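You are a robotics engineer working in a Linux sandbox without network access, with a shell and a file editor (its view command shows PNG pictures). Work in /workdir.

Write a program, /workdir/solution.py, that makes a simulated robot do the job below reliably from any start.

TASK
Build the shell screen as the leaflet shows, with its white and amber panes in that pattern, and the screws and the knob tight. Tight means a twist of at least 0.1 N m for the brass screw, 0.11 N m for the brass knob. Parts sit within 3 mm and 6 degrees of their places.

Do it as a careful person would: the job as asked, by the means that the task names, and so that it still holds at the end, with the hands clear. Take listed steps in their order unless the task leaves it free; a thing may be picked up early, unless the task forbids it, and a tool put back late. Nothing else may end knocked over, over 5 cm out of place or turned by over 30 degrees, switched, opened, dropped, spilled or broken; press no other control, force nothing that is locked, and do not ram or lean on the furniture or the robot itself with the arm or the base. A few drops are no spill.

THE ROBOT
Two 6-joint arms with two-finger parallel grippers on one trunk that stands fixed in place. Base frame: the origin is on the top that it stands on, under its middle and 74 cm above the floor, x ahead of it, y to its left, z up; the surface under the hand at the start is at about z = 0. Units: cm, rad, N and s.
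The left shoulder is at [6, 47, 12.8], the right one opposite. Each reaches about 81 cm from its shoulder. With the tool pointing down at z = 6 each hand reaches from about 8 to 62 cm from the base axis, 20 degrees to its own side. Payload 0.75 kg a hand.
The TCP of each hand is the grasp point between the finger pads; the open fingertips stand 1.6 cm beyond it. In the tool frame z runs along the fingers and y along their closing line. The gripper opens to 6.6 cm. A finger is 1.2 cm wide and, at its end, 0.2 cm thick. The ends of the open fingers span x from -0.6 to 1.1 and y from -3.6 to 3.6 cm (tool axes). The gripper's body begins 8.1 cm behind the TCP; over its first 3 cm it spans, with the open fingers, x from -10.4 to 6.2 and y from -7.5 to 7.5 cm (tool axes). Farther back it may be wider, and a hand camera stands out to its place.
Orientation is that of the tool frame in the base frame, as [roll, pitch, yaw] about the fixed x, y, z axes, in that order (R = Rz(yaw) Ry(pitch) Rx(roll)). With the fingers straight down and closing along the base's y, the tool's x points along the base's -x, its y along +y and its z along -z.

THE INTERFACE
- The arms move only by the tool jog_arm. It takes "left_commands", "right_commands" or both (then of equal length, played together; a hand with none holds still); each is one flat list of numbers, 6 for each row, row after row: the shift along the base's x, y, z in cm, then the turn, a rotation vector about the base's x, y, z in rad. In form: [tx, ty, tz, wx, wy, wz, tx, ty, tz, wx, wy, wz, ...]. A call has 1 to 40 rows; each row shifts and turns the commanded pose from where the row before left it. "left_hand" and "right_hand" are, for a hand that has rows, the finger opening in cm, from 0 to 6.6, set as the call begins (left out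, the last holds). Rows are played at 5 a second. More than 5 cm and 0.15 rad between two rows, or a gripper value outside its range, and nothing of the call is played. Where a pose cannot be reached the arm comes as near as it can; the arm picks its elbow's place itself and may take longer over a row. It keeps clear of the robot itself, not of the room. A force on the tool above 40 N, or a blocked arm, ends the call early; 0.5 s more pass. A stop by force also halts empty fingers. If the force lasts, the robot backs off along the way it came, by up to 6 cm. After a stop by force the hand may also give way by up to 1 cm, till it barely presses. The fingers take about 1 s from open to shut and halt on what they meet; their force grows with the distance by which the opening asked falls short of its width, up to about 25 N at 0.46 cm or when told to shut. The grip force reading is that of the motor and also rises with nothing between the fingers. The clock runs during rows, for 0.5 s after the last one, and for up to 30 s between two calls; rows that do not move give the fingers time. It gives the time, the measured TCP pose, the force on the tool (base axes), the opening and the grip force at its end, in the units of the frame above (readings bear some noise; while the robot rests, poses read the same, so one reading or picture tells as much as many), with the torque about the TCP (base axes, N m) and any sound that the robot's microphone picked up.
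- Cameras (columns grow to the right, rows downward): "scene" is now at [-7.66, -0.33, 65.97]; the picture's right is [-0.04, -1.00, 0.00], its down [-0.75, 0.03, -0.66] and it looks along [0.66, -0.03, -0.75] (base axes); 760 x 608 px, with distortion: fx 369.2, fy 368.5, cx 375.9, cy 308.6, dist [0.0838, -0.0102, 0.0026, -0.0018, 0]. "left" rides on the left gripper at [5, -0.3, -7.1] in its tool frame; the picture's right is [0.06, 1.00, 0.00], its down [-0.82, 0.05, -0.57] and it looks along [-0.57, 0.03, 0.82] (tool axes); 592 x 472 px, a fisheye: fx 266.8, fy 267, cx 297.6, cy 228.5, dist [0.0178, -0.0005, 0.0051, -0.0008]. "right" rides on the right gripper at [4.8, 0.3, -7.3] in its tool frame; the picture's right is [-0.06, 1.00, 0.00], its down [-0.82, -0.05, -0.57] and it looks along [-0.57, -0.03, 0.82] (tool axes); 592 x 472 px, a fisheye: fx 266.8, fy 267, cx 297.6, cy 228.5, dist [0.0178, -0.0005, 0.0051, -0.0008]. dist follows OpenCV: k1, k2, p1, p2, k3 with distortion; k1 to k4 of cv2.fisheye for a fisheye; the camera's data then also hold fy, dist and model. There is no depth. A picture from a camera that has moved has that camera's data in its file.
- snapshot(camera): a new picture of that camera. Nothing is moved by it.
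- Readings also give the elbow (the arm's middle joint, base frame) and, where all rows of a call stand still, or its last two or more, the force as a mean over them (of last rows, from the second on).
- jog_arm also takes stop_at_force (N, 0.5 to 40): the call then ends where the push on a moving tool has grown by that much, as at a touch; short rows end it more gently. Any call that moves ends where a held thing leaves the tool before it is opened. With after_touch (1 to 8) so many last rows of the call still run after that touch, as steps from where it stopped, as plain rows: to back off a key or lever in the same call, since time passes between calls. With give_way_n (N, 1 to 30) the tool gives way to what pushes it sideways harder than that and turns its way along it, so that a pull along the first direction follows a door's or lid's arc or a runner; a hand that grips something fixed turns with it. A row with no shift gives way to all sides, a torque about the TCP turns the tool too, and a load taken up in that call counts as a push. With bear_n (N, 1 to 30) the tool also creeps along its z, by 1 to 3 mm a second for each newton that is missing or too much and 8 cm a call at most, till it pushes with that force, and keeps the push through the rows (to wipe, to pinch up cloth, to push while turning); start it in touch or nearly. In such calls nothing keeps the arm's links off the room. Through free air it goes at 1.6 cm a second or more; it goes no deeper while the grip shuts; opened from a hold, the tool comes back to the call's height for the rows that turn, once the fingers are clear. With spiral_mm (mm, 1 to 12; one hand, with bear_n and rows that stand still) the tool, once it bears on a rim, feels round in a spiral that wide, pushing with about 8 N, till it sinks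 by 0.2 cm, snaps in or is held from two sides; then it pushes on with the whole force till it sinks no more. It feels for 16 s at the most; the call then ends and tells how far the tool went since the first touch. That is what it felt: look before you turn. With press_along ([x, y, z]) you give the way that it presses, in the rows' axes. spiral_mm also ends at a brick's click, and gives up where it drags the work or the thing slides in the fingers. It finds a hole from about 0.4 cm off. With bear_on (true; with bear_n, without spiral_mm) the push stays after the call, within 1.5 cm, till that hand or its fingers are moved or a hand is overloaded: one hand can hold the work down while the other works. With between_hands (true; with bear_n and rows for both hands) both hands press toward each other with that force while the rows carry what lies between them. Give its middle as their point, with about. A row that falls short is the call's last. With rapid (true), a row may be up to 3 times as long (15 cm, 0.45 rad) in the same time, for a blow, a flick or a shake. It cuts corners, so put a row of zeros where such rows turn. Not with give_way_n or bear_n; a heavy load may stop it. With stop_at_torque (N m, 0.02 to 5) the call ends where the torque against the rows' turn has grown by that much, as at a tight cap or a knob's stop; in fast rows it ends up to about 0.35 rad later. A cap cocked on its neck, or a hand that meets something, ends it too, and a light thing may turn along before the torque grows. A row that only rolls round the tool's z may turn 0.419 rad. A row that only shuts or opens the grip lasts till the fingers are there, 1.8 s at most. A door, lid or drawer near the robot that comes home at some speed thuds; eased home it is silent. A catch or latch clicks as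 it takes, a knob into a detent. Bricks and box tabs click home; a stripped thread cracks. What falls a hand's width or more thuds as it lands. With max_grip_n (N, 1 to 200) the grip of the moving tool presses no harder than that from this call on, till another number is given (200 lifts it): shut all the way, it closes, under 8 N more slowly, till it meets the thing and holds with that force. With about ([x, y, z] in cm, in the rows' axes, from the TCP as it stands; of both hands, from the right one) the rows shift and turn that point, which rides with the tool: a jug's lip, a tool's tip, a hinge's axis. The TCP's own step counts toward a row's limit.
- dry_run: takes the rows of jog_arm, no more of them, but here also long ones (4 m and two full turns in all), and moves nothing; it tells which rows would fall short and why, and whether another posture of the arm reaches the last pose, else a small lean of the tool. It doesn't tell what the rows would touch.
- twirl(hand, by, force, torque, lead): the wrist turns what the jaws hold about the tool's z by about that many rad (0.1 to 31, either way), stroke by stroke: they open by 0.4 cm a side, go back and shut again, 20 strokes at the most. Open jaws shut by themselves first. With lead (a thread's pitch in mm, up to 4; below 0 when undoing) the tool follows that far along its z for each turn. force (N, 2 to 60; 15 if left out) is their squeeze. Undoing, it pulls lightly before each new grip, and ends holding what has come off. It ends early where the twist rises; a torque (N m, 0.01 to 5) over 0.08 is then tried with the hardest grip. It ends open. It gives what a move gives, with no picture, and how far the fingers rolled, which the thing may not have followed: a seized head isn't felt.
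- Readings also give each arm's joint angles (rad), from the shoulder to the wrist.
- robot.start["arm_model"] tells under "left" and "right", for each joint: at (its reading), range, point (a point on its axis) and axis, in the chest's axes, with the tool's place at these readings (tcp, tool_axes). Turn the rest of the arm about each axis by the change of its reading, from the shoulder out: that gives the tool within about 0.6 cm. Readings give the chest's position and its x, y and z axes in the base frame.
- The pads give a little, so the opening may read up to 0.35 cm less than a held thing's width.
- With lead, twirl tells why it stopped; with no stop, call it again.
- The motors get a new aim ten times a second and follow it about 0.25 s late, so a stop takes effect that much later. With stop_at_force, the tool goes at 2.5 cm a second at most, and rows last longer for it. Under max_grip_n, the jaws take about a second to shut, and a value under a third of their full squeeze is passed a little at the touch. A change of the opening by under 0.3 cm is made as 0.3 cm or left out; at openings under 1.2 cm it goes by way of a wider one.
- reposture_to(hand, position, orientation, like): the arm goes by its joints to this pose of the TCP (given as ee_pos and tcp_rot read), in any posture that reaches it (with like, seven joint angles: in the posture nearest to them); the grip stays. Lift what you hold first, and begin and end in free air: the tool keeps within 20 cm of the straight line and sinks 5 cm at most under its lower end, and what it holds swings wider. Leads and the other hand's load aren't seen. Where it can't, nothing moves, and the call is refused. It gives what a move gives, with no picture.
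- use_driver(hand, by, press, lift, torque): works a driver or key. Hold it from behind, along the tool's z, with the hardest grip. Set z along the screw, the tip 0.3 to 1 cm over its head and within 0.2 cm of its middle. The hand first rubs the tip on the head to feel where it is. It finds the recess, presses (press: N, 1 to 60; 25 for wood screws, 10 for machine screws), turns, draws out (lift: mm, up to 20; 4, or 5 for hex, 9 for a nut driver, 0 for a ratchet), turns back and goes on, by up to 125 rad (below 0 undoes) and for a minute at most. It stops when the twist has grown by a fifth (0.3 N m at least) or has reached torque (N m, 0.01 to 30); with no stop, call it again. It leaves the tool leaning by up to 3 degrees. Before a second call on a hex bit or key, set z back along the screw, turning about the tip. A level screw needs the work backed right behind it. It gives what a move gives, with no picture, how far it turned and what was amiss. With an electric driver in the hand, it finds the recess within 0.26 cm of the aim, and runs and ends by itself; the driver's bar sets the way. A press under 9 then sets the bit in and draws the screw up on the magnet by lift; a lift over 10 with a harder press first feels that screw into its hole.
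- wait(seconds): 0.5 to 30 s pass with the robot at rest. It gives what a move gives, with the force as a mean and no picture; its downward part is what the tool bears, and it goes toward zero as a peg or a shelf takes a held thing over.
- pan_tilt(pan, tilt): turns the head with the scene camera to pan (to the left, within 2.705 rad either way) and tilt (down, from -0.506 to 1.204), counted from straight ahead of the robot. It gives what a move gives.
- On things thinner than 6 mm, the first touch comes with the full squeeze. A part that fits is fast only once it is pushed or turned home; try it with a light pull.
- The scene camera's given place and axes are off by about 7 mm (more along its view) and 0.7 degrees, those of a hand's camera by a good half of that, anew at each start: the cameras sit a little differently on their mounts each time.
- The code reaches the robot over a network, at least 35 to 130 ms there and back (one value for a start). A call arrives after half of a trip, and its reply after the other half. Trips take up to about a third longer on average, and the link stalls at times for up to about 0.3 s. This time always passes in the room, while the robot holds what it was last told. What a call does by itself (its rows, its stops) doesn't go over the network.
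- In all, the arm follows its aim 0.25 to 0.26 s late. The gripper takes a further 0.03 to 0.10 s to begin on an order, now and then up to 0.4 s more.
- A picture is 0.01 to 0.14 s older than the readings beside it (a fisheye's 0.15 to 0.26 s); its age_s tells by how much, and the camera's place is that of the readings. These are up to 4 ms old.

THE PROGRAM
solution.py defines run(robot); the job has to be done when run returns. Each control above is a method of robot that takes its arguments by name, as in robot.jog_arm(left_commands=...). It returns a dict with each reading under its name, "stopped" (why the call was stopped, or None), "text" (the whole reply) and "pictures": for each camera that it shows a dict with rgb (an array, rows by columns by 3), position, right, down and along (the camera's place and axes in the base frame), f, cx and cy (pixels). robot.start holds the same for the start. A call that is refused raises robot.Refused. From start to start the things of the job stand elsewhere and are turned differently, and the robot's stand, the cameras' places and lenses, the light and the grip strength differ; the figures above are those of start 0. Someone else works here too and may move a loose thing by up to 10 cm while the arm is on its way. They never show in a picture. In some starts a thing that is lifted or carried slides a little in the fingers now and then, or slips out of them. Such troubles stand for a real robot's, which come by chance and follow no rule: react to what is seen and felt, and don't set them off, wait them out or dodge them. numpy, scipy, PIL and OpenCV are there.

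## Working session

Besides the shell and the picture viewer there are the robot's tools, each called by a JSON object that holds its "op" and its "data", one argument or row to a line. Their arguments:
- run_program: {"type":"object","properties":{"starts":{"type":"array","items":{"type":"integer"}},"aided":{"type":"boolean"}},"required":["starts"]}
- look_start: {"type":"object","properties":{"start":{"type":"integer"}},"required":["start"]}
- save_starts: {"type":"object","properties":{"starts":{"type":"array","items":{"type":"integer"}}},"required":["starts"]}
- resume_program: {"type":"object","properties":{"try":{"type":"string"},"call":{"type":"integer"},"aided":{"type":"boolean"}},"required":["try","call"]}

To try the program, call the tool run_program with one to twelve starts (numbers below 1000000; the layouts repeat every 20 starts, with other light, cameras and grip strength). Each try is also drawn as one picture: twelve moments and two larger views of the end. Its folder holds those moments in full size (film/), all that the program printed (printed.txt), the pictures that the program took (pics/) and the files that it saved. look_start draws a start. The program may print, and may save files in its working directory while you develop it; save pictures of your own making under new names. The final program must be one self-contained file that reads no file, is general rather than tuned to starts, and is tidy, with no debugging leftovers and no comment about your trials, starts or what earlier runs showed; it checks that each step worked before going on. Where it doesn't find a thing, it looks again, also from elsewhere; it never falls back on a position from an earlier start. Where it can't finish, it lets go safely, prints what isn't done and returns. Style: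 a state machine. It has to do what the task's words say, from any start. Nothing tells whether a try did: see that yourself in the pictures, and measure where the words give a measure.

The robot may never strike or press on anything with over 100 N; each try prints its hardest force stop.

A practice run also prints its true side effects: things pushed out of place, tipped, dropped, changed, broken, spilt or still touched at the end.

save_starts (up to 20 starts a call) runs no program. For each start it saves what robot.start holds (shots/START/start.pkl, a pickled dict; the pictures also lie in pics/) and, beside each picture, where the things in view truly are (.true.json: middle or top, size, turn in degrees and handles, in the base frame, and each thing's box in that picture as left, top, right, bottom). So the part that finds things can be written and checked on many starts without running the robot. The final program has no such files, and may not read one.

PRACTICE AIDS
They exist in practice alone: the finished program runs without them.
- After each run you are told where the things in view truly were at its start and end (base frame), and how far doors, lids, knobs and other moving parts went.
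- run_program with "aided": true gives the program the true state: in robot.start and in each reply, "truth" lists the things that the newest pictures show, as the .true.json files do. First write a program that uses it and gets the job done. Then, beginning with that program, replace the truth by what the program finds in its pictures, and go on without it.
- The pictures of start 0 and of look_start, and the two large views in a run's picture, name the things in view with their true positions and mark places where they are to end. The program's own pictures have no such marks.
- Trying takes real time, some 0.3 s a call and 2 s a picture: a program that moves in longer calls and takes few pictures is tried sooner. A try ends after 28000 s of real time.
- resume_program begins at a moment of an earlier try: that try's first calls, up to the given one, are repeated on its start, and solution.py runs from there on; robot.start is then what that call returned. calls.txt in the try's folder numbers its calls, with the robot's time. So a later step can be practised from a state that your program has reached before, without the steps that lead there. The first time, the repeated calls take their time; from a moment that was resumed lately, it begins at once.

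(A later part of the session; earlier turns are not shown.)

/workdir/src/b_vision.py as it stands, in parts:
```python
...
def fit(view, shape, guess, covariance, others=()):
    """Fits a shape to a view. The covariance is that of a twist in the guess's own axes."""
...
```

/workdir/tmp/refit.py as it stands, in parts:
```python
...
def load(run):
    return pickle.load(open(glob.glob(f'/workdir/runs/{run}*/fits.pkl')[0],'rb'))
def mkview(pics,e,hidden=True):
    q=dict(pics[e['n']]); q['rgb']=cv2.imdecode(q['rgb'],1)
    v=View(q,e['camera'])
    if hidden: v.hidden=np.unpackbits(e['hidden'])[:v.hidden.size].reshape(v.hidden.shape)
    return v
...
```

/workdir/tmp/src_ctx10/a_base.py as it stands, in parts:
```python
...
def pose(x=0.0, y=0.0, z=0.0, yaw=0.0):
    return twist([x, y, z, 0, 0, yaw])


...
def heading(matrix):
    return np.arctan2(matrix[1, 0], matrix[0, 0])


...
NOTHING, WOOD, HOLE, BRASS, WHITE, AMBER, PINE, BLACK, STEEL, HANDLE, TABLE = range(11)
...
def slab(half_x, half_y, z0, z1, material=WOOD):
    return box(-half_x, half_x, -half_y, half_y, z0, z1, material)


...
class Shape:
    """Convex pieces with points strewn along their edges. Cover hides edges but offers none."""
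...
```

View /workdir/tmp/a.png

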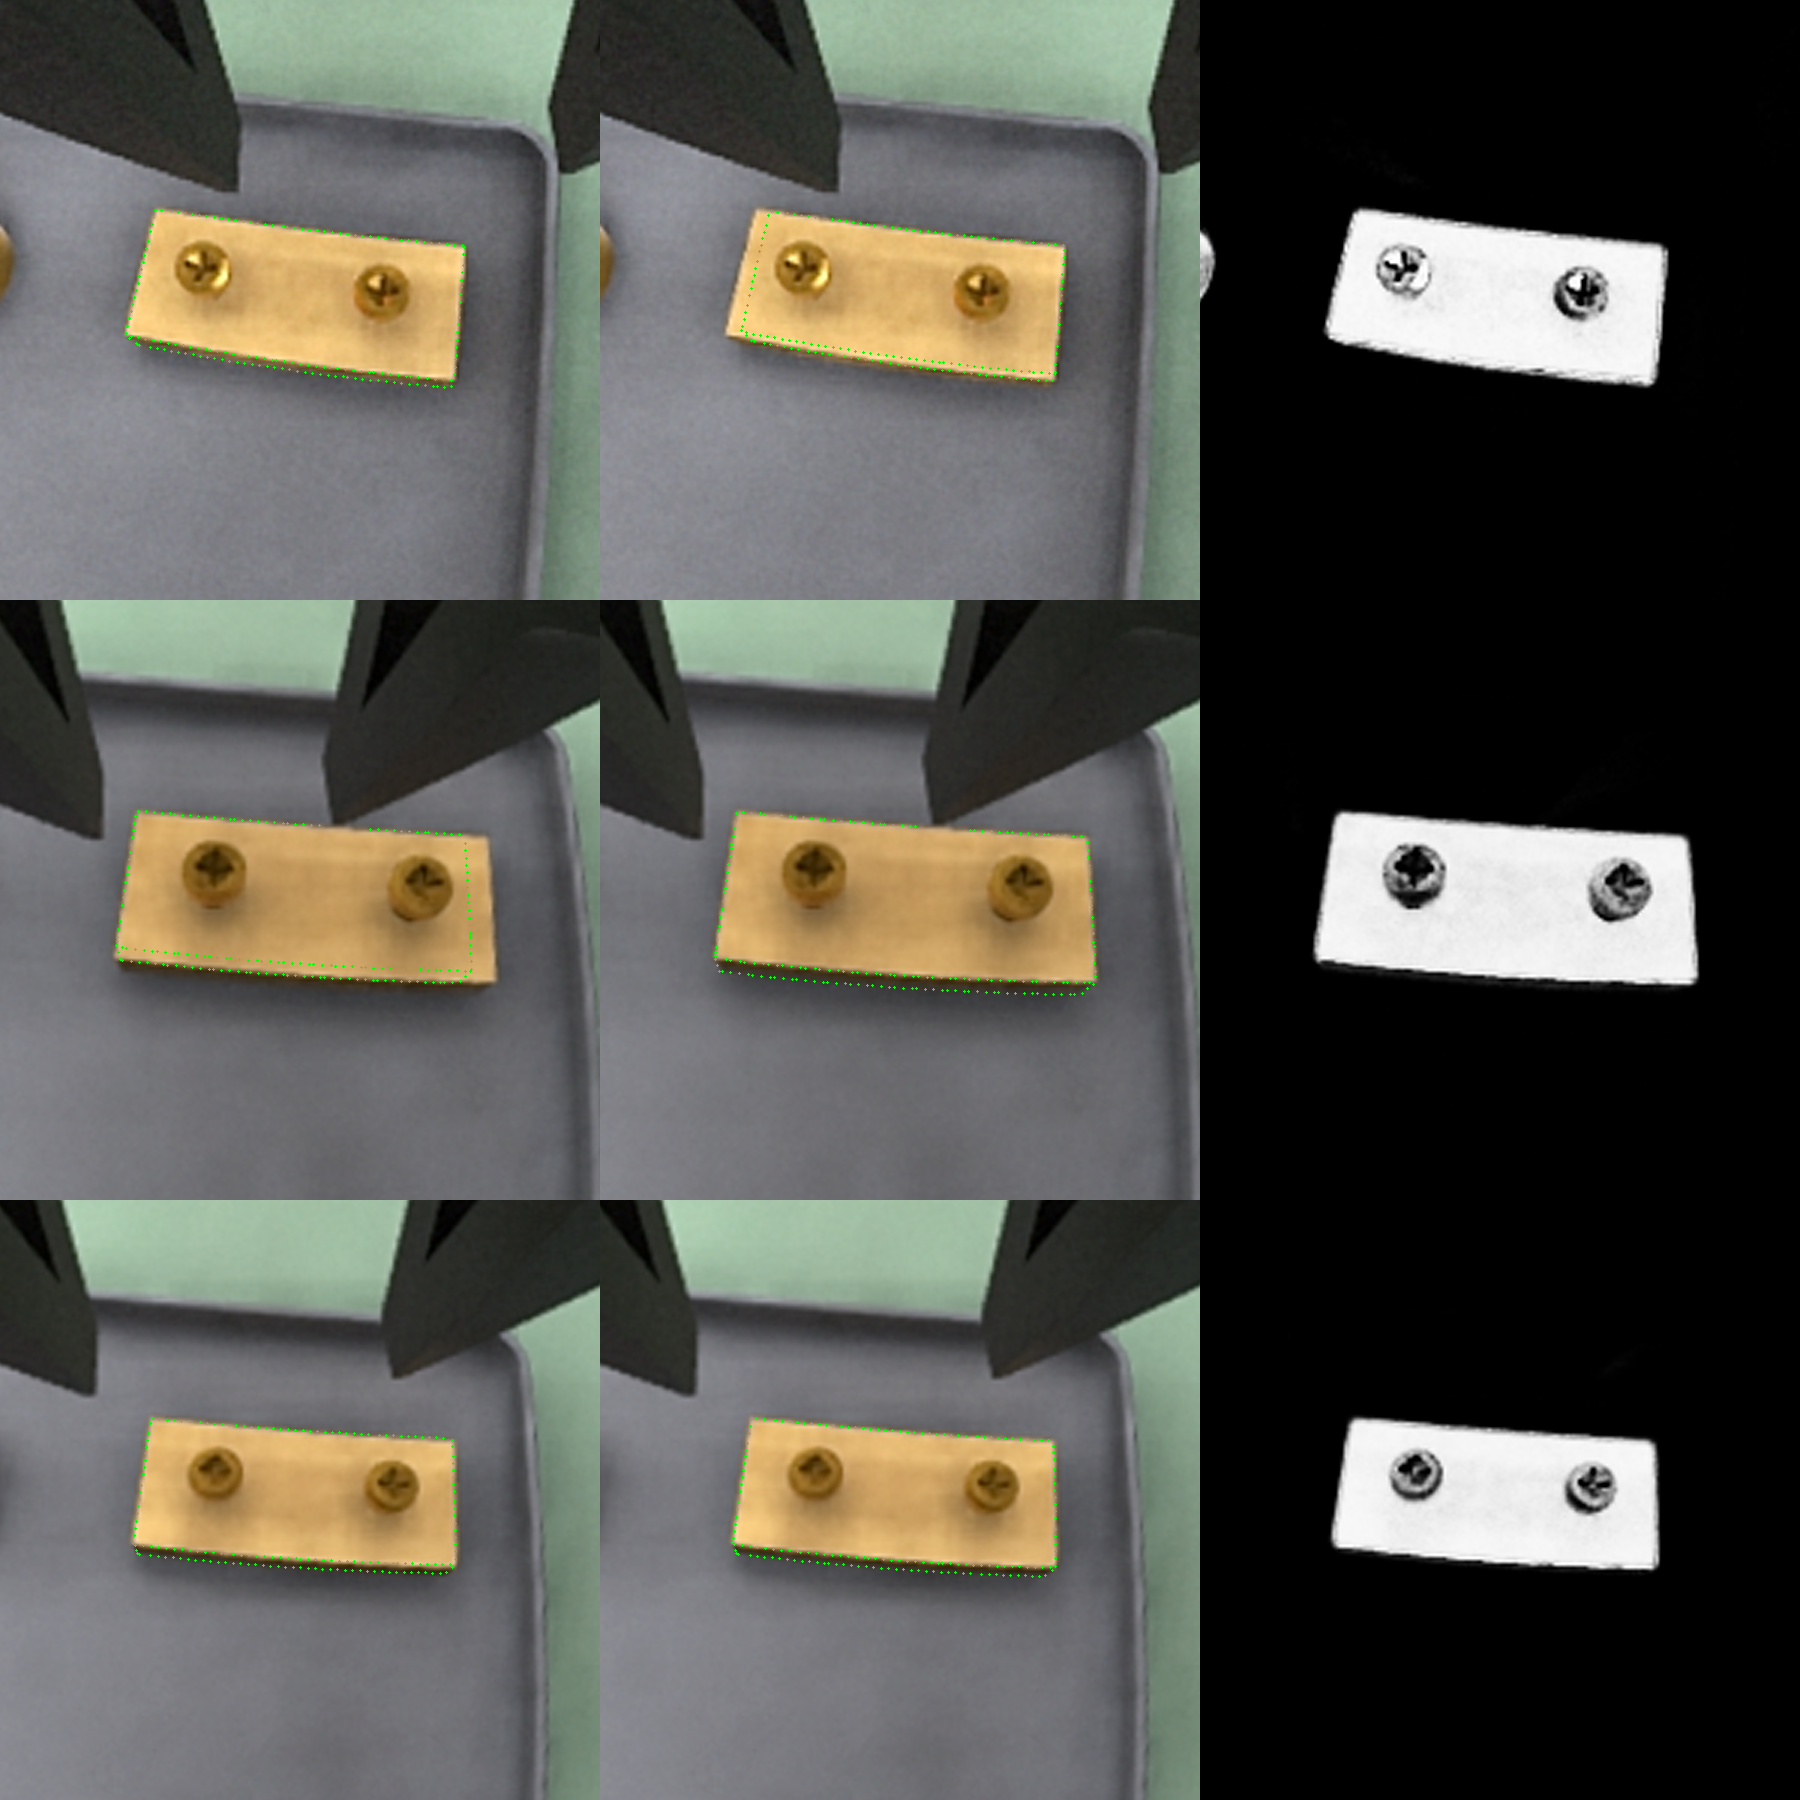

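```bash
cd /workdir && cat > tmp/t5.py <<'EOF'
exec(open('tmp/refit.py').read())
def top(p):
    c=p[0][0]; hx,hy,h=c.max(0)
    return Shape([slab(hx,hy,h-.01,h,PINE)],[slab(hx,hy,0,h-.01,STEEL)])
S={k:(Shape(globals()[k]),top(globals()[k])) for k in ('BLOCK','HOLDER','RACK')}
for run in sys.argv[1:]:
    pics,log=load(run); seen=set()
    for e in log:
        if e['name'] not in S: continue
        fish=pics[e['n']]['model']=='fisheye'
        if not fish:
            k=(e['name'],e['n'],tuple(e['guess'][:2,3].round(0)))
            same=[x for x in log if x['n']==e['n'] and x['name']==e['name'] and np.abs(x['guess'][:2,3]-e['guess'][:2,3]).max()<.5]
            if e is not max(same,key=lambda x:x['score']): continue
        v=mkview(pics,e); out=[]
        for s in S[e['name']]:
            f=fit(v,s,e['guess'],e['cov']); out.append('%.2f %s %5.1f'%(f.score,f.pose[:3,3].round(2),np.degrees(heading(f.pose))))
        print(run[4:],e['n'],'fish' if fish else 'HEAD',e['name'],' || '.join(out),flush=True)
EOF
(python3 tmp/t5.py 034_start4 034_start8 > tmp/o4.txt & python3 tmp/t5.py 034_start6 033_start1 033_start2 > tmp/o6.txt; wait); cat tmp/o4.txt tmp/o6.txt | sort -s -k4,4 -k3,3 | cut -c1-150
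```

```text
start4 488 HEAD BLOCK 0.92 [ 43.13 -40.45   0.4 ] -86.0 || 1.00 [ 43.14 -40.44   0.4 ] -85.9
start4 488 HEAD BLOCK 0.40 [ 28.16 -42.38   0.38]   6.5 || 0.50 [ 28.78 -42.2    0.4 ]   7.0
start4 488 HEAD BLOCK 0.18 [ 42.04 -32.36   0.4 ] -21.3 || 0.29 [ 42.04 -32.5    0.4 ] -21.8
start4 488 HEAD BLOCK 0.28 [ 25.15 -41.51   0.4 ] -28.3 || 0.31 [ 25.21 -41.46   0.41] -29.5
start4 488 HEAD BLOCK 0.20 [ 32.83 -42.89   0.41] -56.5 || 0.26 [ 32.64 -43.02   0.41] -54.3
start8 510 HEAD BLOCK 0.96 [ 43.88 -34.87   0.41] -85.9 || 1.00 [ 43.86 -34.89   0.41] -85.6
start8 510 HEAD BLOCK 0.33 [ 29.88 -36.65   0.41]   7.1 || 0.46 [ 29.45 -36.42   0.39]   1.1
start8 510 HEAD BLOCK 0.21 [ 42.94 -26.62   0.4 ] -22.9 || 0.25 [ 42.81 -27.15   0.41] -21.9
start8 510 HEAD BLOCK 0.24 [ 25.97 -36.1    0.41] -29.5 || 0.25 [ 25.99 -35.98   0.41] -30.6
start8 510 HEAD BLOCK 0.50 [ 44.26 -38.13   0.37] -82.5 || 0.45 [ 44.36 -38.78   0.39] -81.0
start6 485 HEAD BLOCK 0.94 [ 42.76 -38.06   0.41] -89.5 || 1.00 [ 42.78 -38.1    0.41] -90.2
start6 485 HEAD BLOCK 0.39 [ 27.91 -39.24   0.38]   2.9 || 0.44 [ 28.48 -39.2    0.4 ]   5.4
start6 485 HEAD BLOCK 0.25 [ 42.42 -29.91   0.4 ] -25.7 || 0.23 [ 43.08 -30.25   0.44] -26.0
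start6 485 HEAD BLOCK 0.25 [ 24.88 -38.36   0.4 ] -28.9 || 0.21 [ 24.93 -38.31   0.4 ] -29.8
start6 485 HEAD BLOCK 0.14 [ 33.12 -38.67   0.4 ]   6.0 || 0.42 [ 33.25 -38.61   0.4 ]   6.3
start6 497 HEAD BLOCK 0.91 [ 43.68 -37.8    0.4 ] -89.3 || 0.98 [ 43.68 -37.82   0.4 ] -89.1
start6 497 HEAD BLOCK 0.44 [ 28.9  -39.07   0.38]   7.4 || 0.47 [ 29.38 -38.69   0.38]   2.6
start6 497 HEAD BLOCK 0.19 [ 43.9 -30.    0.4] -26.0 || 0.30 [ 44.25 -30.19   0.42] -25.8
start6 497 HEAD BLOCK 0.26 [ 25.97 -38.24   0.41] -29.2 || 0.33 [ 25.88 -38.16   0.4 ] -29.7
start6 497 HEAD BLOCK 0.14 [ 34.16 -38.38   0.4 ]   5.9 || 0.40 [ 34.26 -38.4    0.41]   5.7
start6 592 HEAD BLOCK 0.95 [ 43.64 -37.78   0.4 ] -88.1 || 1.00 [ 43.66 -37.79   0.4 ] -88.5
start6 592 HEAD BLOCK 0.31 [ 28.84 -39.09   0.39]   3.2 || 0.52 [ 29.27 -38.63   0.39]  -0.6
start6 592 HEAD BLOCK 0.20 [ 43.39 -29.78   0.4 ] -26.0 || 0.27 [ 44.   -30.09   0.44] -25.8
start6 592 HEAD BLOCK 0.28 [ 25.69 -38.28   0.41] -25.1 || 0.25 [ 25.71 -38.23   0.41] -25.7
start6 592 HEAD BLOCK 0.41 [ 44.39 -41.58   0.4 ] -74.0 || 0.42 [ 44.26 -41.31   0.38] -76.3
start4 490 fish BLOCK 0.90 [ 43.15 -40.16   0.6 ] -85.9 || 1.00 [ 43.15 -40.16   0.61] -85.9
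start4 492 fish BLOCK 0.72 [ 43.17 -40.17   0.64] -85.8 || 1.00 [ 43.18 -40.17   0.63] -85.9
start8 512 fish BLOCK 0.29 [ 44.11 -38.14   0.41] -84.5 || 0.64 [ 43.95 -36.76   0.46] -85.3
start8 514 fish BLOCK 0.45 [ 44.05 -37.83   0.49] -85.1 || 0.43 [ 44.11 -38.13   0.45] -84.6
start6 487 fish BLOCK 0.10 [ 24.87 -38.47   0.39] -29.0 || 0.15 [ 25.26 -38.06   0.42] -28.9
start6 489 fish BLOCK 0.10 [ 24.87 -38.33   0.38] -28.9 || 0.09 [ 24.84 -38.38   0.39] -29.0
start6 499 fish BLOCK 0.84 [ 43.86 -37.6   -0.26] -88.3 || 1.00 [ 43.59 -37.55   0.47] -88.4
start6 501 fish BLOCK 0.99 [ 43.59 -37.63   0.49] -88.5 || 1.00 [ 43.58 -37.63   0.5 ] -88.5
start6 594 fish BLOCK 0.77 [ 43.63 -37.74   0.4 ] -88.9 || 1.00 [ 43.64 -37.74   0.39] -88.9
start6 596 fish BLOCK 0.97 [ 43.57 -37.75   0.42] -88.9 || 1.00 [ 43.57 -37.75   0.42] -88.9
start4 52 HEAD HOLDER 0.62 [40.19 20.18  0.39]  95.8 || 0.90 [40.17 20.08  0.39]  92.5
start4 52 HEAD HOLDER 0.59 [28.16 20.67  0.39]  95.8 || 0.88 [28.2  20.56  0.39]  90.5
start4 52 HEAD HOLDER 0.46 [43.91 27.57  0.39] 105.2 || 0.34 [43.88 27.62  0.39] 103.1
start4 52 HEAD HOLDER 0.50 [41.57 28.64  0.43]  85.7 || 0.69 [41.19 28.7   0.41]  86.3
start4 52 HEAD HOLDER 0.62 [25.51 29.4   0.41]  84.8 || 0.82 [24.71 29.37  0.38]  86.1
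start4 79 HEAD HOLDER 0.66 [28.26 20.47  0.38]  86.8 || 1.00 [28.24 20.48  0.38]  86.8
start4 79 HEAD HOLDER 0.62 [40.19 20.06  0.4 ]  97.1 || 0.85 [40.17 20.01  0.4 ]  95.4
start4 79 HEAD HOLDER 0.49 [44.1  27.4   0.38] -162.2 || 0.33 [44.25 27.93  0.4 ] -164.1
start4 79 HEAD HOLDER 0.49 [41.66 28.54  0.44]  89.8 || 0.70 [41.06 28.62  0.41]  87.8
start4 79 HEAD HOLDER 0.62 [25.55 29.34  0.41]  84.4 || 0.82 [24.74 29.32  0.39]  86.0
start8 50 HEAD HOLDER 0.85 [37.83 20.83  0.42]  86.9 || 0.90 [37.81 20.83  0.42]  86.4
start8 50 HEAD HOLDER 0.81 [25.8  21.57  0.42]  86.0 || 0.75 [24.95 21.67  0.39]  85.7
start8 50 HEAD HOLDER 0.51 [41.78 29.35  0.41]  85.0 || 0.52 [41.94 28.56  0.4 ]  85.1
start8 50 HEAD HOLDER 0.60 [23.2  30.74  0.41] 174.9 || 0.71 [22.39 30.01  0.37] 175.8
start8 50 HEAD HOLDER 0.66 [39.65 29.48  0.44]  88.0 || 0.74 [38.94 29.5   0.4 ]  87.3
start8 92 HEAD HOLDER 0.96 [25.78 21.6   0.39]  82.0 || 1.00 [25.79 21.6   0.39]  83.1
start8 92 HEAD HOLDER 0.85 [37.77 20.81  0.41]  86.8 || 0.90 [37.76 20.8   0.42]  86.3
start8 92 HEAD HOLDER 0.51 [41.75 29.33  0.41]  85.1 || 0.48 [41.82 28.51  0.39]  85.0
start8 92 HEAD HOLDER 0.62 [22.67 30.62  0.39]  84.5 || 0.72 [22.55 29.82  0.37]  86.2
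start8 92 HEAD HOLDER 0.56 [39.53 29.43  0.45]  87.6 || 0.73 [38.87 29.45  0.42]  87.1
start6 50 HEAD HOLDER 0.68 [39.34 20.6   0.41] 100.9 || 0.82 [39.43 20.51  0.41]  98.8
start6 50 HEAD HOLDER 0.81 [27.37 20.55  0.41]  88.4 || 0.90 [27.36 20.56  0.42]  89.0
start6 50 HEAD HOLDER 0.46 [43.23 28.11  0.39] -162.6 || 0.44 [43.14 28.25  0.39] -162.3
start6 50 HEAD HOLDER 0.54 [40.91 29.16  0.42] -86.9 || 0.70 [40.97 28.57  0.4 ] -88.2
start6 50 HEAD HOLDER 0.65 [24.52 29.33  0.42]  88.7 || 0.77 [23.64 29.3   0.39]  88.5
start6 80 HEAD HOLDER 0.98 [27.45 20.62  0.39] -90.2 || 1.00 [27.39 20.63  0.39] -89.7
start6 80 HEAD HOLDER 0.66 [39.51 20.57  0.41]  85.6 || 0.90 [39.47 20.62  0.41]  85.9
start6 80 HEAD HOLDER 0.44 [43.14 28.27  0.39] -158.2 || 0.40 [43.14 28.4   0.39] -158.2
start6 80 HEAD HOLDER 0.40 [40.3  29.26  0.43]  92.4 || 0.72 [39.98 28.65  0.4 ]  91.0
start6 80 HEAD HOLDER 0.59 [24.29 29.56  0.42] 178.3 || 0.73 [23.44 28.89  0.37] 179.0
start1 51 HEAD HOLDER 0.53 [38.48 19.56  0.42]  17.3 || 0.60 [38.43 19.51  0.41]  17.7
start1 51 HEAD HOLDER 0.38 [26.54 20.39  0.41]  16.7 || 0.60 [26.25 20.37  0.4 ]  18.6
start1 51 HEAD HOLDER 0.45 [42.42 26.83  0.39] -45.9 || 0.54 [42.41 26.8   0.39] -46.2
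start1 51 HEAD HOLDER 0.45 [32.56 28.71  0.42]  79.8 || 0.73 [31.87 28.69  0.39]  80.6
start1 51 HEAD HOLDER 0.41 [40.45 27.98  0.43]  65.4 || 0.57 [39.82 27.76  0.39]  66.2
start1 137 HEAD HOLDER 0.98 [26.6  20.3   0.39]  85.4 || 1.00 [26.61 20.32  0.39]  85.6
start1 137 HEAD HOLDER 0.54 [38.27 19.48  0.42]  17.4 || 0.60 [38.27 19.44  0.42]  17.5
start1 137 HEAD HOLDER 0.25 [42.81 27.23  0.4 ]  62.3 || 0.55 [42.6  27.08  0.38]  62.5
start1 137 HEAD HOLDER 0.62 [23.67 29.31  0.4 ]  81.0 || 0.73 [23.59 29.23  0.39]  82.4
start1 137 HEAD HOLDER 0.36 [39.53 27.56  0.4 ]  62.9 || 0.61 [39.3  27.64  0.4 ]  62.8
start2 51 HEAD HOLDER 0.40 [38.49 21.7   0.4 ]  13.5 || 0.51 [38.56 21.55  0.4 ]  13.0
start2 51 HEAD HOLDER 0.33 [26.76 23.16  0.4 ]  46.3 || 0.51 [26.78 23.15  0.4 ]  46.2
start2 51 HEAD HOLDER 0.42 [43.66 29.17  0.4 ]  58.4 || 0.55 [43.53 29.04  0.39]  58.2
start2 51 HEAD HOLDER 0.48 [41.06 30.03  0.41]  71.0 || 0.64 [40.84 30.01  0.4 ]  72.3
start2 51 HEAD HOLDER 0.61 [25.47 32.84  0.41]  78.7 || 0.76 [24.66 32.11  0.36]  79.4
start2 124 HEAD HOLDER 0.95 [38.86 21.55  0.38]  79.5 || 1.00 [38.85 21.56  0.38]  79.5
start2 124 HEAD HOLDER 0.49 [26.95 23.74  0.41]   8.0 || 0.55 [26.63 23.62  0.4 ]   9.0
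start2 124 HEAD HOLDER 0.36 [43.78 29.17  0.39]  58.6 || 0.53 [43.76 29.2   0.39]  58.7
start2 124 HEAD HOLDER 0.50 [41.08 30.    0.41]  67.9 || 0.56 [40.88 29.94  0.4 ]  68.4
start2 124 HEAD HOLDER 0.60 [25.51 32.8   0.41]  79.1 || 0.68 [25.33 32.76  0.4 ]  79.2
start4 54 fish HOLDER 0.35 [28.37 20.58  0.4 ]  97.0 || 0.38 [28.37 20.63  0.41]  97.2
start4 56 fish HOLDER 0.27 [28.4  20.61  0.4 ]  97.2 || 0.29 [28.37 20.63  0.37]  96.4
start4 81 fish HOLDER 0.33 [40.32 20.17  0.38]  96.5 || 0.49 [40.29 20.16  0.37]  96.1
start4 83 fish HOLDER 0.29 [40.24 20.03  0.44]  94.5 || 0.47 [40.24 20.1   0.39]  94.1
start8 52 fish HOLDER 0.81 [25.91 21.43  0.46]  86.4 || 0.75 [25.91 21.47  0.53]  86.5
start8 54 fish HOLDER 0.83 [25.93 21.45  0.52]  86.4 || 0.89 [25.93 21.45  0.52]  86.5
start8 94 fish HOLDER 0.68 [37.85 20.65  0.52]  86.6 || 0.90 [37.85 20.67  0.55]  86.5
start8 96 fish HOLDER 0.79 [37.73 20.65  0.51]  86.5 || 0.87 [37.73 20.66  0.53]  86.4
start6 52 fish HOLDER 0.68 [27.43 20.48  0.34]  89.1 || 0.75 [27.43 20.51  0.35]  89.2
start6 54 fish HOLDER 0.73 [27.39 20.5   0.35]  89.5 || 0.88 [27.39 20.51  0.36]  89.7
start6 82 fish HOLDER 0.63 [39.53 20.65  0.41]  87.1 || 0.83 [39.53 20.74  0.43]  87.9
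start6 84 fish HOLDER 0.76 [39.41 20.61  0.45]  89.1 || 0.86 [39.41 20.62  0.45]  89.3
start1 53 fish HOLDER 0.18 [26.94 20.12  0.42]  16.2 || 0.16 [26.59 20.46  0.42]  16.5
start1 55 fish HOLDER 0.20 [26.57 20.36  0.43]  16.4 || 0.21 [26.63 20.23  0.44]  16.3
start1 139 fish HOLDER 0.18 [38.78 19.49  0.42]  17.6 || 0.20 [38.15 19.45  0.41]  17.6
start1 141 fish HOLDER 0.18 [38.29 19.62  0.42]  17.6 || 0.25 [38.27 19.5   0.42]  17.5
start1 143 fish HOLDER 0.92 [26.48 20.1   0.43]  85.7 || 1.00 [26.48 20.1   0.43]  85.4
start1 143 fish HOLDER 0.34 [38.37 19.8   0.41]  58.4 || 0.35 [38.44 19.85  0.41]  59.0
start1 143 fish HOLDER 0.61 [23.81 29.31  0.39]  86.1 || 0.61 [24.2  29.28  0.4 ]  85.9
start1 143 fish HOLDER 0.60 [32.48 32.94  0.4 ] -91.5 || 0.64 [31.58 32.99  0.38] -92.5
start1 143 fish HOLDER 0.91 [26.44 20.12  0.48]  85.1 || 0.76 [25.81 20.16  0.44]  84.7
start1 145 fish HOLDER 0.22 [38.11 19.95  0.37]  58.4 || 0.25 [38.1  19.94  0.38]  58.5
start1 147 fish HOLDER 0.25 [38.68 19.94  0.37]  58.4 || 0.23 [38.52 20.08  0.4 ]  58.6
start1 149 fish HOLDER 0.96 [26.52 20.04  0.41]  86.0 || 1.00 [26.5  20.04  0.42]  85.9
start1 149 fish HOLDER 0.27 [38.18 19.13  0.41] -34.2 || 0.41 [37.92 19.28  0.4 ] -34.1
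start1 149 fish HOLDER 0.62 [23.47 29.42  0.4 ]  86.2 || 0.65 [23.48 29.43  0.41]  85.9
start1 149 fish HOLDER 0.51 [23.78 33.47  0.4 ]  86.0 || 0.68 [23.79 33.64  0.4 ]  86.1
start1 149 fish HOLDER 0.18 [43.62 32.74  0.4 ] -66.1 || 0.31 [43.61 32.71  0.39] -65.7
start1 151 fish HOLDER 0.18 [38.42 19.06  0.43] -33.2 || 0.35 [38.37 19.09  0.43] -33.1
start1 153 fish HOLDER 0.23 [38.63 18.92  0.44] -33.0 || 0.36 [38.54 19.    0.44] -32.9
start1 155 fish HOLDER 0.82 [26.48 20.26  0.41]  85.7 || 1.00 [26.45 20.26  0.44]  85.7
start1 155 fish HOLDER 0.93 [38.5  19.39  0.43]  86.1 || 0.92 [38.51 19.39  0.43]  85.9
start1 155 fish HOLDER 0.19 [42.32 26.82  0.37]  53.6 || 0.38 [42.85 26.9   0.4 ]  55.3
start1 155 fish HOLDER 0.63 [23.44 29.43  0.39]  85.2 || 0.69 [23.4  28.99  0.39]  85.0
start1 155 fish HOLDER 0.42 [24.71 33.51  0.39]  85.7 || 0.65 [23.73 33.59  0.38]  85.5
start1 157 fish HOLDER 0.79 [38.57 19.45  0.49]  85.8 || 0.87 [38.57 19.52  0.55]  86.0
start1 159 fish HOLDER 0.61 [38.55 19.4   0.58]  85.8 || 0.88 [38.55 19.44  0.61]  85.8
start2 53 fish HOLDER 0.21 [26.31 23.23  0.4 ]  46.0 || 0.25 [26.73 23.2   0.4 ]  46.1
start2 55 fish HOLDER 0.16 [26.82 23.15  0.39]  46.1 || 0.19 [26.91 23.21  0.4 ]  46.2
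start2 57 fish HOLDER 0.15 [39.07 21.77  0.4 ]  13.1 || 0.18 [39.02 22.11  0.38]  13.2
start2 59 fish HOLDER 0.22 [38.55 21.66  0.42]  12.9 || 0.24 [38.56 21.7   0.41]  13.1
start2 126 fish HOLDER 0.24 [27.05 23.59  0.42]   7.6 || 0.21 [27.04 23.78  0.41]   7.5
start2 128 fish HOLDER 0.26 [27.   23.7   0.42]   7.7 || 0.33 [27.   23.61  0.4 ]   7.7
start4 112 HEAD RACK 0.75 [35.15 31.23  0.4 ]  -2.1 || 0.90 [34.54 31.26  0.4 ]  -2.2
start4 112 HEAD RACK 0.45 [23.33 31.7   0.43]  -2.6 || 0.39 [22.61 31.77  0.4 ]  -2.7
start4 112 HEAD RACK 0.07 [36.72 19.43  0.4 ]  -2.3 || 0.43 [37.82 18.18  0.41]  -1.9
start4 146 HEAD RACK 0.75 [35.12 31.24  0.41]  -1.9 || 0.90 [34.5  31.26  0.4 ]  -2.2
start4 146 HEAD RACK 0.33 [22.36 31.76  0.4 ]  -2.5 || 0.36 [22.32 31.76  0.39]  -2.6
start4 146 HEAD RACK 0.25 [36.02 18.29  0.36]  -1.9 || 0.42 [37.76 18.18  0.43]  -1.9
start4 176 HEAD RACK 0.79 [35.07 31.25  0.41]  -1.9 || 0.92 [34.44 31.28  0.4 ]  -2.1
start4 176 HEAD RACK 0.37 [22.6  31.73  0.4 ]  -2.4 || 0.38 [22.44 31.74  0.4 ]  -2.4
start4 176 HEAD RACK 0.07 [36.74 19.42  0.4 ]  -1.6 || 0.42 [37.72 18.2   0.41]  -1.9
start4 335 HEAD RACK 0.79 [34.98 31.28  0.41]  -1.9 || 0.93 [34.35 31.32  0.4 ]  -2.1
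start4 335 HEAD RACK 0.36 [22.   31.8   0.38]  -2.4 || 0.38 [22.78 31.75  0.4 ]  -2.4
start4 335 HEAD RACK 0.09 [36.7 19.4  0.4]  -2.4 || 0.42 [37.68 18.26  0.41]  -1.6
start4 381 HEAD RACK 0.80 [34.9  31.27  0.41]  -1.7 || 0.94 [34.27 31.3   0.4 ]  -1.9
start4 381 HEAD RACK 0.37 [21.67 31.77  0.38]  -2.4 || 0.38 [21.82 31.75  0.38]  -2.2
start4 381 HEAD RACK 0.44 [46.49 30.91  0.39]  -1.8 || 0.59 [46.52 30.9   0.39]  -2.0
start4 381 HEAD RACK 0.26 [35.84 18.33  0.36]  -1.6 || 0.43 [37.55 18.23  0.43]  -1.6
start4 411 HEAD RACK 0.79 [34.81 31.29  0.41]  -1.6 || 0.95 [34.13 31.32  0.4 ]  -1.8
start4 411 HEAD RACK 0.37 [22.03 31.73  0.4 ]  -2.1 || 0.37 [22.2  31.72  0.4 ]  -1.9
start4 411 HEAD RACK 0.40 [45.98 31.02  0.36]  -1.5 || 0.51 [46.55 30.98  0.38]  -1.6
start4 411 HEAD RACK 0.26 [35.78 18.36  0.36]  -1.6 || 0.44 [37.52 18.26  0.43]  -1.6
start8 127 HEAD RACK 0.83 [32.42 32.22  0.43]  -3.8 || 0.88 [32.43 32.23  0.43]  -3.8
start8 127 HEAD RACK 0.35 [20.03 33.04  0.4 ]  -3.8 || 0.37 [19.89 33.08  0.4 ]  -3.9
start8 127 HEAD RACK 0.15 [34.07 19.89  0.38]   1.3 || 0.41 [34.47 19.11  0.39]  -3.5
start8 167 HEAD RACK 0.86 [32.32 32.3   0.43]  -3.8 || 0.90 [32.33 32.31  0.43]  -3.8
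start8 167 HEAD RACK 0.35 [19.64 33.17  0.39]  -3.9 || 0.34 [19.76 33.18  0.39]  -4.0
start8 167 HEAD RACK 0.18 [33.75 19.78  0.38]   0.0 || 0.40 [34.37 19.19  0.4 ]  -3.5
start8 200 HEAD RACK 0.92 [32.41 32.31  0.44]  -3.9 || 0.95 [32.42 32.33  0.43]  -4.0
start8 200 HEAD RACK 0.42 [21.15 33.05  0.44]  -3.9 || 0.38 [20.89 33.09  0.43]  -3.9
start8 200 HEAD RACK 0.13 [29.66 20.02  0.39]  -2.3 || 0.41 [28.58 19.58  0.34]  -3.5
start8 200 HEAD RACK 0.16 [43.3  38.29  0.4 ]  69.8 || 0.27 [43.25 38.4   0.39]  72.2
start8 200 HEAD RACK 0.19 [41.8  23.74  0.39]  64.4 || 0.22 [41.7  23.77  0.39]  65.6
start8 353 HEAD RACK 0.93 [32.42 32.28  0.43]  -4.1 || 0.96 [32.42 32.29  0.43]  -4.1
start8 353 HEAD RACK 0.44 [21.13 33.04  0.44]  -4.0 || 0.44 [21.08 33.07  0.43]  -4.1
start8 353 HEAD RACK 0.11 [29.53 20.21  0.39]  -1.2 || 0.41 [28.55 19.55  0.34]  -3.6
start8 353 HEAD RACK 0.18 [41.82 23.68  0.39]  64.3 || 0.24 [41.7  23.77  0.39]  67.1
start8 353 HEAD RACK 0.18 [43.33 38.3   0.4 ]  69.7 || 0.27 [43.18 38.36  0.39]  72.3
start8 390 HEAD RACK 0.97 [32.42 32.3   0.43]  -4.0 || 0.98 [32.42 32.32  0.43]  -4.0
start8 390 HEAD RACK 0.43 [21.14 33.05  0.44]  -3.9 || 0.39 [20.47 33.13  0.41]  -3.9
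start8 390 HEAD RACK 0.22 [42.91 39.21  0.41]  74.2 || 0.29 [42.69 38.76  0.38]  76.8
start8 390 HEAD RACK 0.11 [29.63 20.23  0.39]  -1.1 || 0.41 [28.57 19.57  0.34]  -3.4
start8 390 HEAD RACK 0.35 [41.41 24.01  0.41] -96.1 || 0.38 [41.24 24.08  0.4 ] -90.9
start8 422 HEAD RACK 0.96 [32.39 32.33  0.43]  -4.0 || 0.99 [32.39 32.34  0.42]  -4.0
start8 422 HEAD RACK 0.40 [20.92 33.09  0.43]  -3.9 || 0.38 [20.51 33.13  0.41]  -3.8
start8 422 HEAD RACK 0.15 [43.3  38.34  0.39]  70.6 || 0.25 [42.98 38.61  0.38]  73.6
start8 422 HEAD RACK 0.35 [41.31 24.01  0.41] -96.5 || 0.41 [41.18 24.09  0.41] -91.1
start8 422 HEAD RACK 0.16 [29.28 20.32  0.38]  -8.6 || 0.41 [28.52 19.59  0.34]  -3.5
start6 108 HEAD RACK 0.82 [33.38 31.63  0.42]  -0.1 || 0.87 [33.38 31.64  0.42]  -0.2
start6 108 HEAD RACK 0.17 [31.65 18.7   0.38]  -0.1 || 0.32 [31.8  18.69  0.38]  -0.0
start6 108 HEAD RACK 0.36 [20.96 31.66  0.39]  -0.1 || 0.39 [20.87 31.7   0.39]  -0.3
start6 141 HEAD RACK 0.82 [33.37 31.64  0.42]  -0.2 || 0.87 [33.37 31.65  0.42]  -0.2
start6 141 HEAD RACK 0.37 [20.97 31.7   0.39]  -0.2 || 0.39 [20.92 31.73  0.38]  -0.4
start6 141 HEAD RACK 0.17 [31.6  18.72  0.38]  -0.1 || 0.32 [31.72 18.7   0.38]  -0.1
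start6 170 HEAD RACK 0.91 [33.41 31.64  0.42]  -0.3 || 0.95 [33.4  31.65  0.42]  -0.4
start6 170 HEAD RACK 0.35 [22.02 31.65  0.43]  -0.1 || 0.36 [21.64 31.68  0.42]  -0.1
start6 170 HEAD RACK 0.17 [31.58 18.72  0.38]  -0.1 || 0.32 [31.73 18.7   0.38]  -0.1
start6 170 HEAD RACK 0.20 [43.47 23.8   0.4 ]  67.3 || 0.25 [43.15 23.76  0.39]  64.3
start6 170 HEAD RACK 0.17 [43.89 38.18  0.4 ]  73.9 || 0.28 [43.63 38.4   0.39]  75.3
start6 325 HEAD RACK 0.92 [33.42 31.62  0.42]  -0.3 || 0.95 [33.42 31.63  0.42]  -0.4
start6 325 HEAD RACK 0.37 [21.99 31.67  0.42]  -0.3 || 0.37 [21.58 31.7   0.4 ]  -0.4
start6 325 HEAD RACK 0.20 [31.03 18.7   0.35]  -0.0 || 0.33 [31.76 18.68  0.38]  -0.1
start6 325 HEAD RACK 0.20 [43.52 23.77  0.41]  67.2 || 0.25 [43.16 23.84  0.39]  63.8
start6 325 HEAD RACK 0.18 [43.85 38.16  0.39]  74.0 || 0.28 [43.7  38.34  0.39]  74.9
start6 377 HEAD RACK 0.93 [33.43 31.62  0.42]  -0.3 || 0.97 [33.43 31.62  0.41]  -0.4
start6 377 HEAD RACK 0.35 [21.43 31.66  0.4 ]  -0.3 || 0.36 [21.65 31.67  0.4 ]  -0.3
start6 377 HEAD RACK 0.14 [44.54 38.07  0.41]  73.4 || 0.26 [44.19 38.28  0.4 ]  75.3
start6 377 HEAD RACK 0.40 [42.99 23.85  0.42] -93.7 || 0.43 [42.9  23.88  0.42] -91.3
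start6 377 HEAD RACK 0.22 [30.62 18.69  0.34]   0.1 || 0.42 [30.36 18.68  0.35]   0.1
start6 408 HEAD RACK 0.94 [33.42 31.62  0.41]  -0.3 || 0.98 [33.42 31.62  0.41]  -0.4
start6 408 HEAD RACK 0.39 [21.55 31.62  0.42]   0.0 || 0.40 [21.62 31.64  0.41]  -0.1
start6 408 HEAD RACK 0.16 [44.09 38.11  0.39]  73.6 || 0.27 [43.8  38.44  0.39]  76.6
start6 408 HEAD RACK 0.41 [42.98 23.86  0.42] -93.6 || 0.41 [42.88 23.89  0.42] -91.2
start6 408 HEAD RACK 0.21 [30.6  18.69  0.34]   0.1 || 0.42 [30.36 18.68  0.35]   0.0
start1 183 HEAD RACK 0.85 [33.39 30.81  0.41]  -4.4 || 0.87 [33.39 30.82  0.41]  -4.4
start1 183 HEAD RACK 0.29 [35.99 17.63  0.41]  -4.2 || 0.27 [35.23 17.94  0.39]  -7.4
start1 183 HEAD RACK 0.34 [20.91 31.74  0.41]  -4.1 || 0.35 [20.83 31.77  0.4 ]  -4.2
start1 213 HEAD RACK 0.87 [33.35 30.87  0.41]  -4.4 || 0.89 [33.35 30.88  0.41]  -4.6
start1 213 HEAD RACK 0.33 [20.63 31.84  0.4 ]  -4.2 || 0.34 [20.72 31.85  0.4 ]  -4.2
start1 213 HEAD RACK 0.27 [35.96 17.7   0.41]  -4.2 || 0.42 [35.25 17.74  0.39]  -4.3
start1 240 HEAD RACK 0.93 [33.36 30.87  0.42]  -4.5 || 0.93 [33.36 30.88  0.42]  -4.5
start1 240 HEAD RACK 0.39 [21.99 31.7   0.44]  -4.2 || 0.34 [21.25 31.77  0.41]  -4.0
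start1 240 HEAD RACK 0.19 [30.11 18.15  0.37]  -4.3 || 0.42 [29.37 18.2   0.34]  -4.1
start1 240 HEAD RACK 0.21 [42.48 22.01  0.4 ]  60.9 || 0.26 [42.24 22.22  0.4 ]  60.7
start1 240 HEAD RACK 0.18 [44.1  36.75  0.4 ]  69.6 || 0.30 [43.89 36.89  0.39]  72.0
start2 158 HEAD RACK 0.82 [34.78 33.47  0.41] -10.1 || 0.89 [34.78 33.48  0.41] -10.1
start2 158 HEAD RACK 0.39 [22.94 35.57  0.41] -10.0 || 0.38 [22.8  35.6   0.41] -10.0
start2 158 HEAD RACK 0.20 [35.16 20.57  0.38]  -8.2 || 0.41 [35.36 20.19  0.39] -10.0
start2 195 HEAD RACK 0.77 [35.31 33.39  0.41] -10.0 || 0.90 [34.78 33.49  0.41] -10.1
start2 195 HEAD RACK 0.39 [22.72 35.63  0.4 ] -10.1 || 0.37 [23.   35.61  0.41] -10.3
start2 195 HEAD RACK 0.27 [35.06 20.43  0.36]  -9.8 || 0.42 [35.35 20.19  0.39] -10.0
start2 224 HEAD RACK 0.79 [35.25 33.4   0.41]  -9.9 || 0.92 [34.71 33.51  0.41] -10.1
start2 224 HEAD RACK 0.40 [22.91 35.6   0.41] -10.1 || 0.39 [22.52 35.7   0.39] -10.2
start2 224 HEAD RACK 0.24 [35.04 20.38  0.37]  -9.6 || 0.41 [35.31 20.22  0.39]  -9.9
start4 114 fish RACK 0.77 [34.6  31.14  0.56]  -2.2 || 0.92 [34.6  31.17  0.59]  -2.1
start4 116 fish RACK 0.60 [34.59 31.19  0.65]  -2.1 || 0.85 [34.59 31.18  0.63]  -2.0
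start4 148 fish RACK 0.70 [34.57 31.34  0.52]  -2.1 || 0.89 [34.56 31.33  0.52]  -2.0
start4 150 fish RACK 0.66 [34.59 31.32  0.55]  -2.1 || 0.90 [34.57 31.32  0.55]  -2.0
start4 178 fish RACK 0.56 [22.12 31.6   0.43]  -1.9 || 0.52 [22.09 31.65  0.56]  -1.9
start4 180 fish RACK 0.36 [22.18 31.64  0.46]  -1.9 || 0.52 [22.41 31.68  0.54]  -1.9
start4 337 fish RACK 0.90 [34.29 31.32  0.54]  -1.9 || 0.98 [34.29 31.32  0.54]  -1.9
start4 339 fish RACK 0.75 [34.28 31.28  0.53]  -2.0 || 0.93 [34.28 31.28  0.53]  -1.9
start4 383 fish RACK 0.33 [22.14 31.6   0.5 ]  -1.6 || 0.51 [22.45 31.59  0.52]  -1.6
start4 385 fish RACK 0.30 [22.18 31.63  0.5 ]  -1.7 || 0.52 [22.19 31.62  0.5 ]  -1.6
start4 413 fish RACK 0.33 [45.99 31.01  0.44]  -1.4 || 0.47 [45.98 31.01  0.45]  -1.5
start4 415 fish RACK 0.30 [45.98 31.    0.46]  -1.4 || 0.47 [45.98 31.    0.47]  -1.5
start8 129 fish RACK 0.72 [32.44 32.01  0.5 ]  -3.6 || 0.86 [32.46 32.04  0.55]  -3.7
start8 131 fish RACK 0.71 [32.54 31.96  0.42]  -3.6 || 0.84 [32.58 32.03  0.51]  -3.6
start8 169 fish RACK 0.77 [32.27 32.2   0.47]  -3.5 || 0.91 [32.27 32.22  0.51]  -3.4
start8 171 fish RACK 0.77 [32.31 32.16  0.4 ]  -3.6 || 0.88 [32.31 32.22  0.52]  -3.5
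start8 202 fish RACK 0.86 [32.31 32.07  0.45]  -3.5 || 0.94 [32.32 32.12  0.52]  -3.6
start8 204 fish RACK 0.73 [32.34 32.09  0.43]  -3.4 || 0.86 [32.35 32.15  0.51]  -3.5
start8 355 fish RACK 0.88 [32.22 32.16  0.65]  -3.7 || 0.98 [32.23 32.15  0.64]  -3.8
start8 357 fish RACK 0.81 [32.27 32.11  0.59]  -4.0 || 0.97 [32.25 32.14  0.63]  -3.8
start8 392 fish RACK 0.82 [32.11 32.18  0.54]  -3.4 || 1.00 [32.14 32.2   0.55]  -3.5
start8 394 fish RACK 0.83 [32.13 32.17  0.53]  -3.4 || 1.00 [32.17 32.19  0.55]  -3.6
start8 424 fish RACK 0.90 [32.24 32.12  0.6 ]  -3.6 || 1.00 [32.24 32.12  0.6 ]  -3.6
start8 426 fish RACK 0.77 [32.24 32.13  0.57]  -3.7 || 0.99 [32.22 32.15  0.58]  -3.6
start6 110 fish RACK 0.63 [33.33 31.6   0.49]   0.0 || 0.87 [33.33 31.59  0.48]   0.1
start6 112 fish RACK 0.60 [33.28 31.4   0.16]   0.0 || 0.85 [33.38 31.56  0.46]   0.1
start6 143 fish RACK 0.74 [33.27 31.59  0.4 ]   0.0 || 0.91 [33.27 31.58  0.38]   0.1
start6 145 fish RACK 0.67 [33.29 31.64  0.4 ]   0.0 || 0.88 [33.29 31.63  0.38]   0.0
start6 172 fish RACK 0.82 [33.38 31.69  0.55]   0.1 || 0.94 [33.38 31.68  0.53]   0.1
start6 174 fish RACK 0.58 [33.29 31.64  0.53]   0.1 || 0.85 [33.29 31.64  0.53]   0.1
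start6 327 fish RACK 0.89 [33.15 31.61  0.55]   0.1 || 0.98 [33.16 31.58  0.5 ]  -0.1
start6 329 fish RACK 0.85 [33.17 31.59  0.52]  -0.0 || 0.98 [33.19 31.57  0.5 ]  -0.1
start6 379 fish RACK 0.92 [33.31 31.63  0.51]   0.3 || 1.00 [33.31 31.62  0.5 ]   0.2
start6 381 fish RACK 0.90 [33.27 31.61  0.5 ]   0.3 || 1.00 [33.28 31.59  0.5 ]   0.2
start6 410 fish RACK 0.93 [33.26 31.6   0.51]   0.3 || 1.00 [33.27 31.57  0.5 ]   0.2
start6 412 fish RACK 0.90 [33.27 31.58  0.53]   0.2 || 1.00 [33.28 31.56  0.52]   0.2
start1 185 fish RACK 0.68 [33.32 30.75  0.74]  -4.1 || 0.89 [33.31 30.74  0.72]  -4.0
start1 187 fish RACK 0.69 [33.5  30.71  0.62]  -4.1 || 0.91 [33.5  30.73  0.63]  -4.0
start1 215 fish RACK 0.86 [33.35 31.01  0.64]  -4.0 || 0.90 [33.35 31.01  0.64]  -4.0
start1 217 fish RACK 0.68 [33.34 31.02  0.67]  -4.0 || 0.89 [33.34 31.02  0.66]  -3.9
start1 242 fish RACK 0.80 [33.22 30.83  0.81]  -4.0 || 0.93 [33.22 30.82  0.79]  -4.0
start1 244 fish RACK 0.61 [33.24 30.84  0.75]  -4.0 || 0.85 [33.24 30.84  0.74]  -3.9
start2 160 fish RACK 0.38 [23.27 35.43  0.31] -10.3 || 0.51 [23.96 35.4   0.52] -10.3
start2 162 fish RACK 0.34 [23.03 35.45  0.29] -10.4 || 0.43 [23.08 35.55  0.48] -10.3
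start2 197 fish RACK 0.76 [34.47 33.52  0.24] -10.3 || 0.90 [34.67 33.61  0.5 ] -10.2
start2 199 fish RACK 0.74 [34.39 33.46  0.21] -10.2 || 0.89 [34.63 33.56  0.47] -10.2
start2 226 fish RACK 0.48 [22.55 35.53  0.24] -10.1 || 0.48 [23.24 35.53  0.47] -10.1
start2 228 fish RACK 0.45 [23.02 35.44  0.25] -10.2 || 0.52 [22.96 35.57  0.44] -10.2
```

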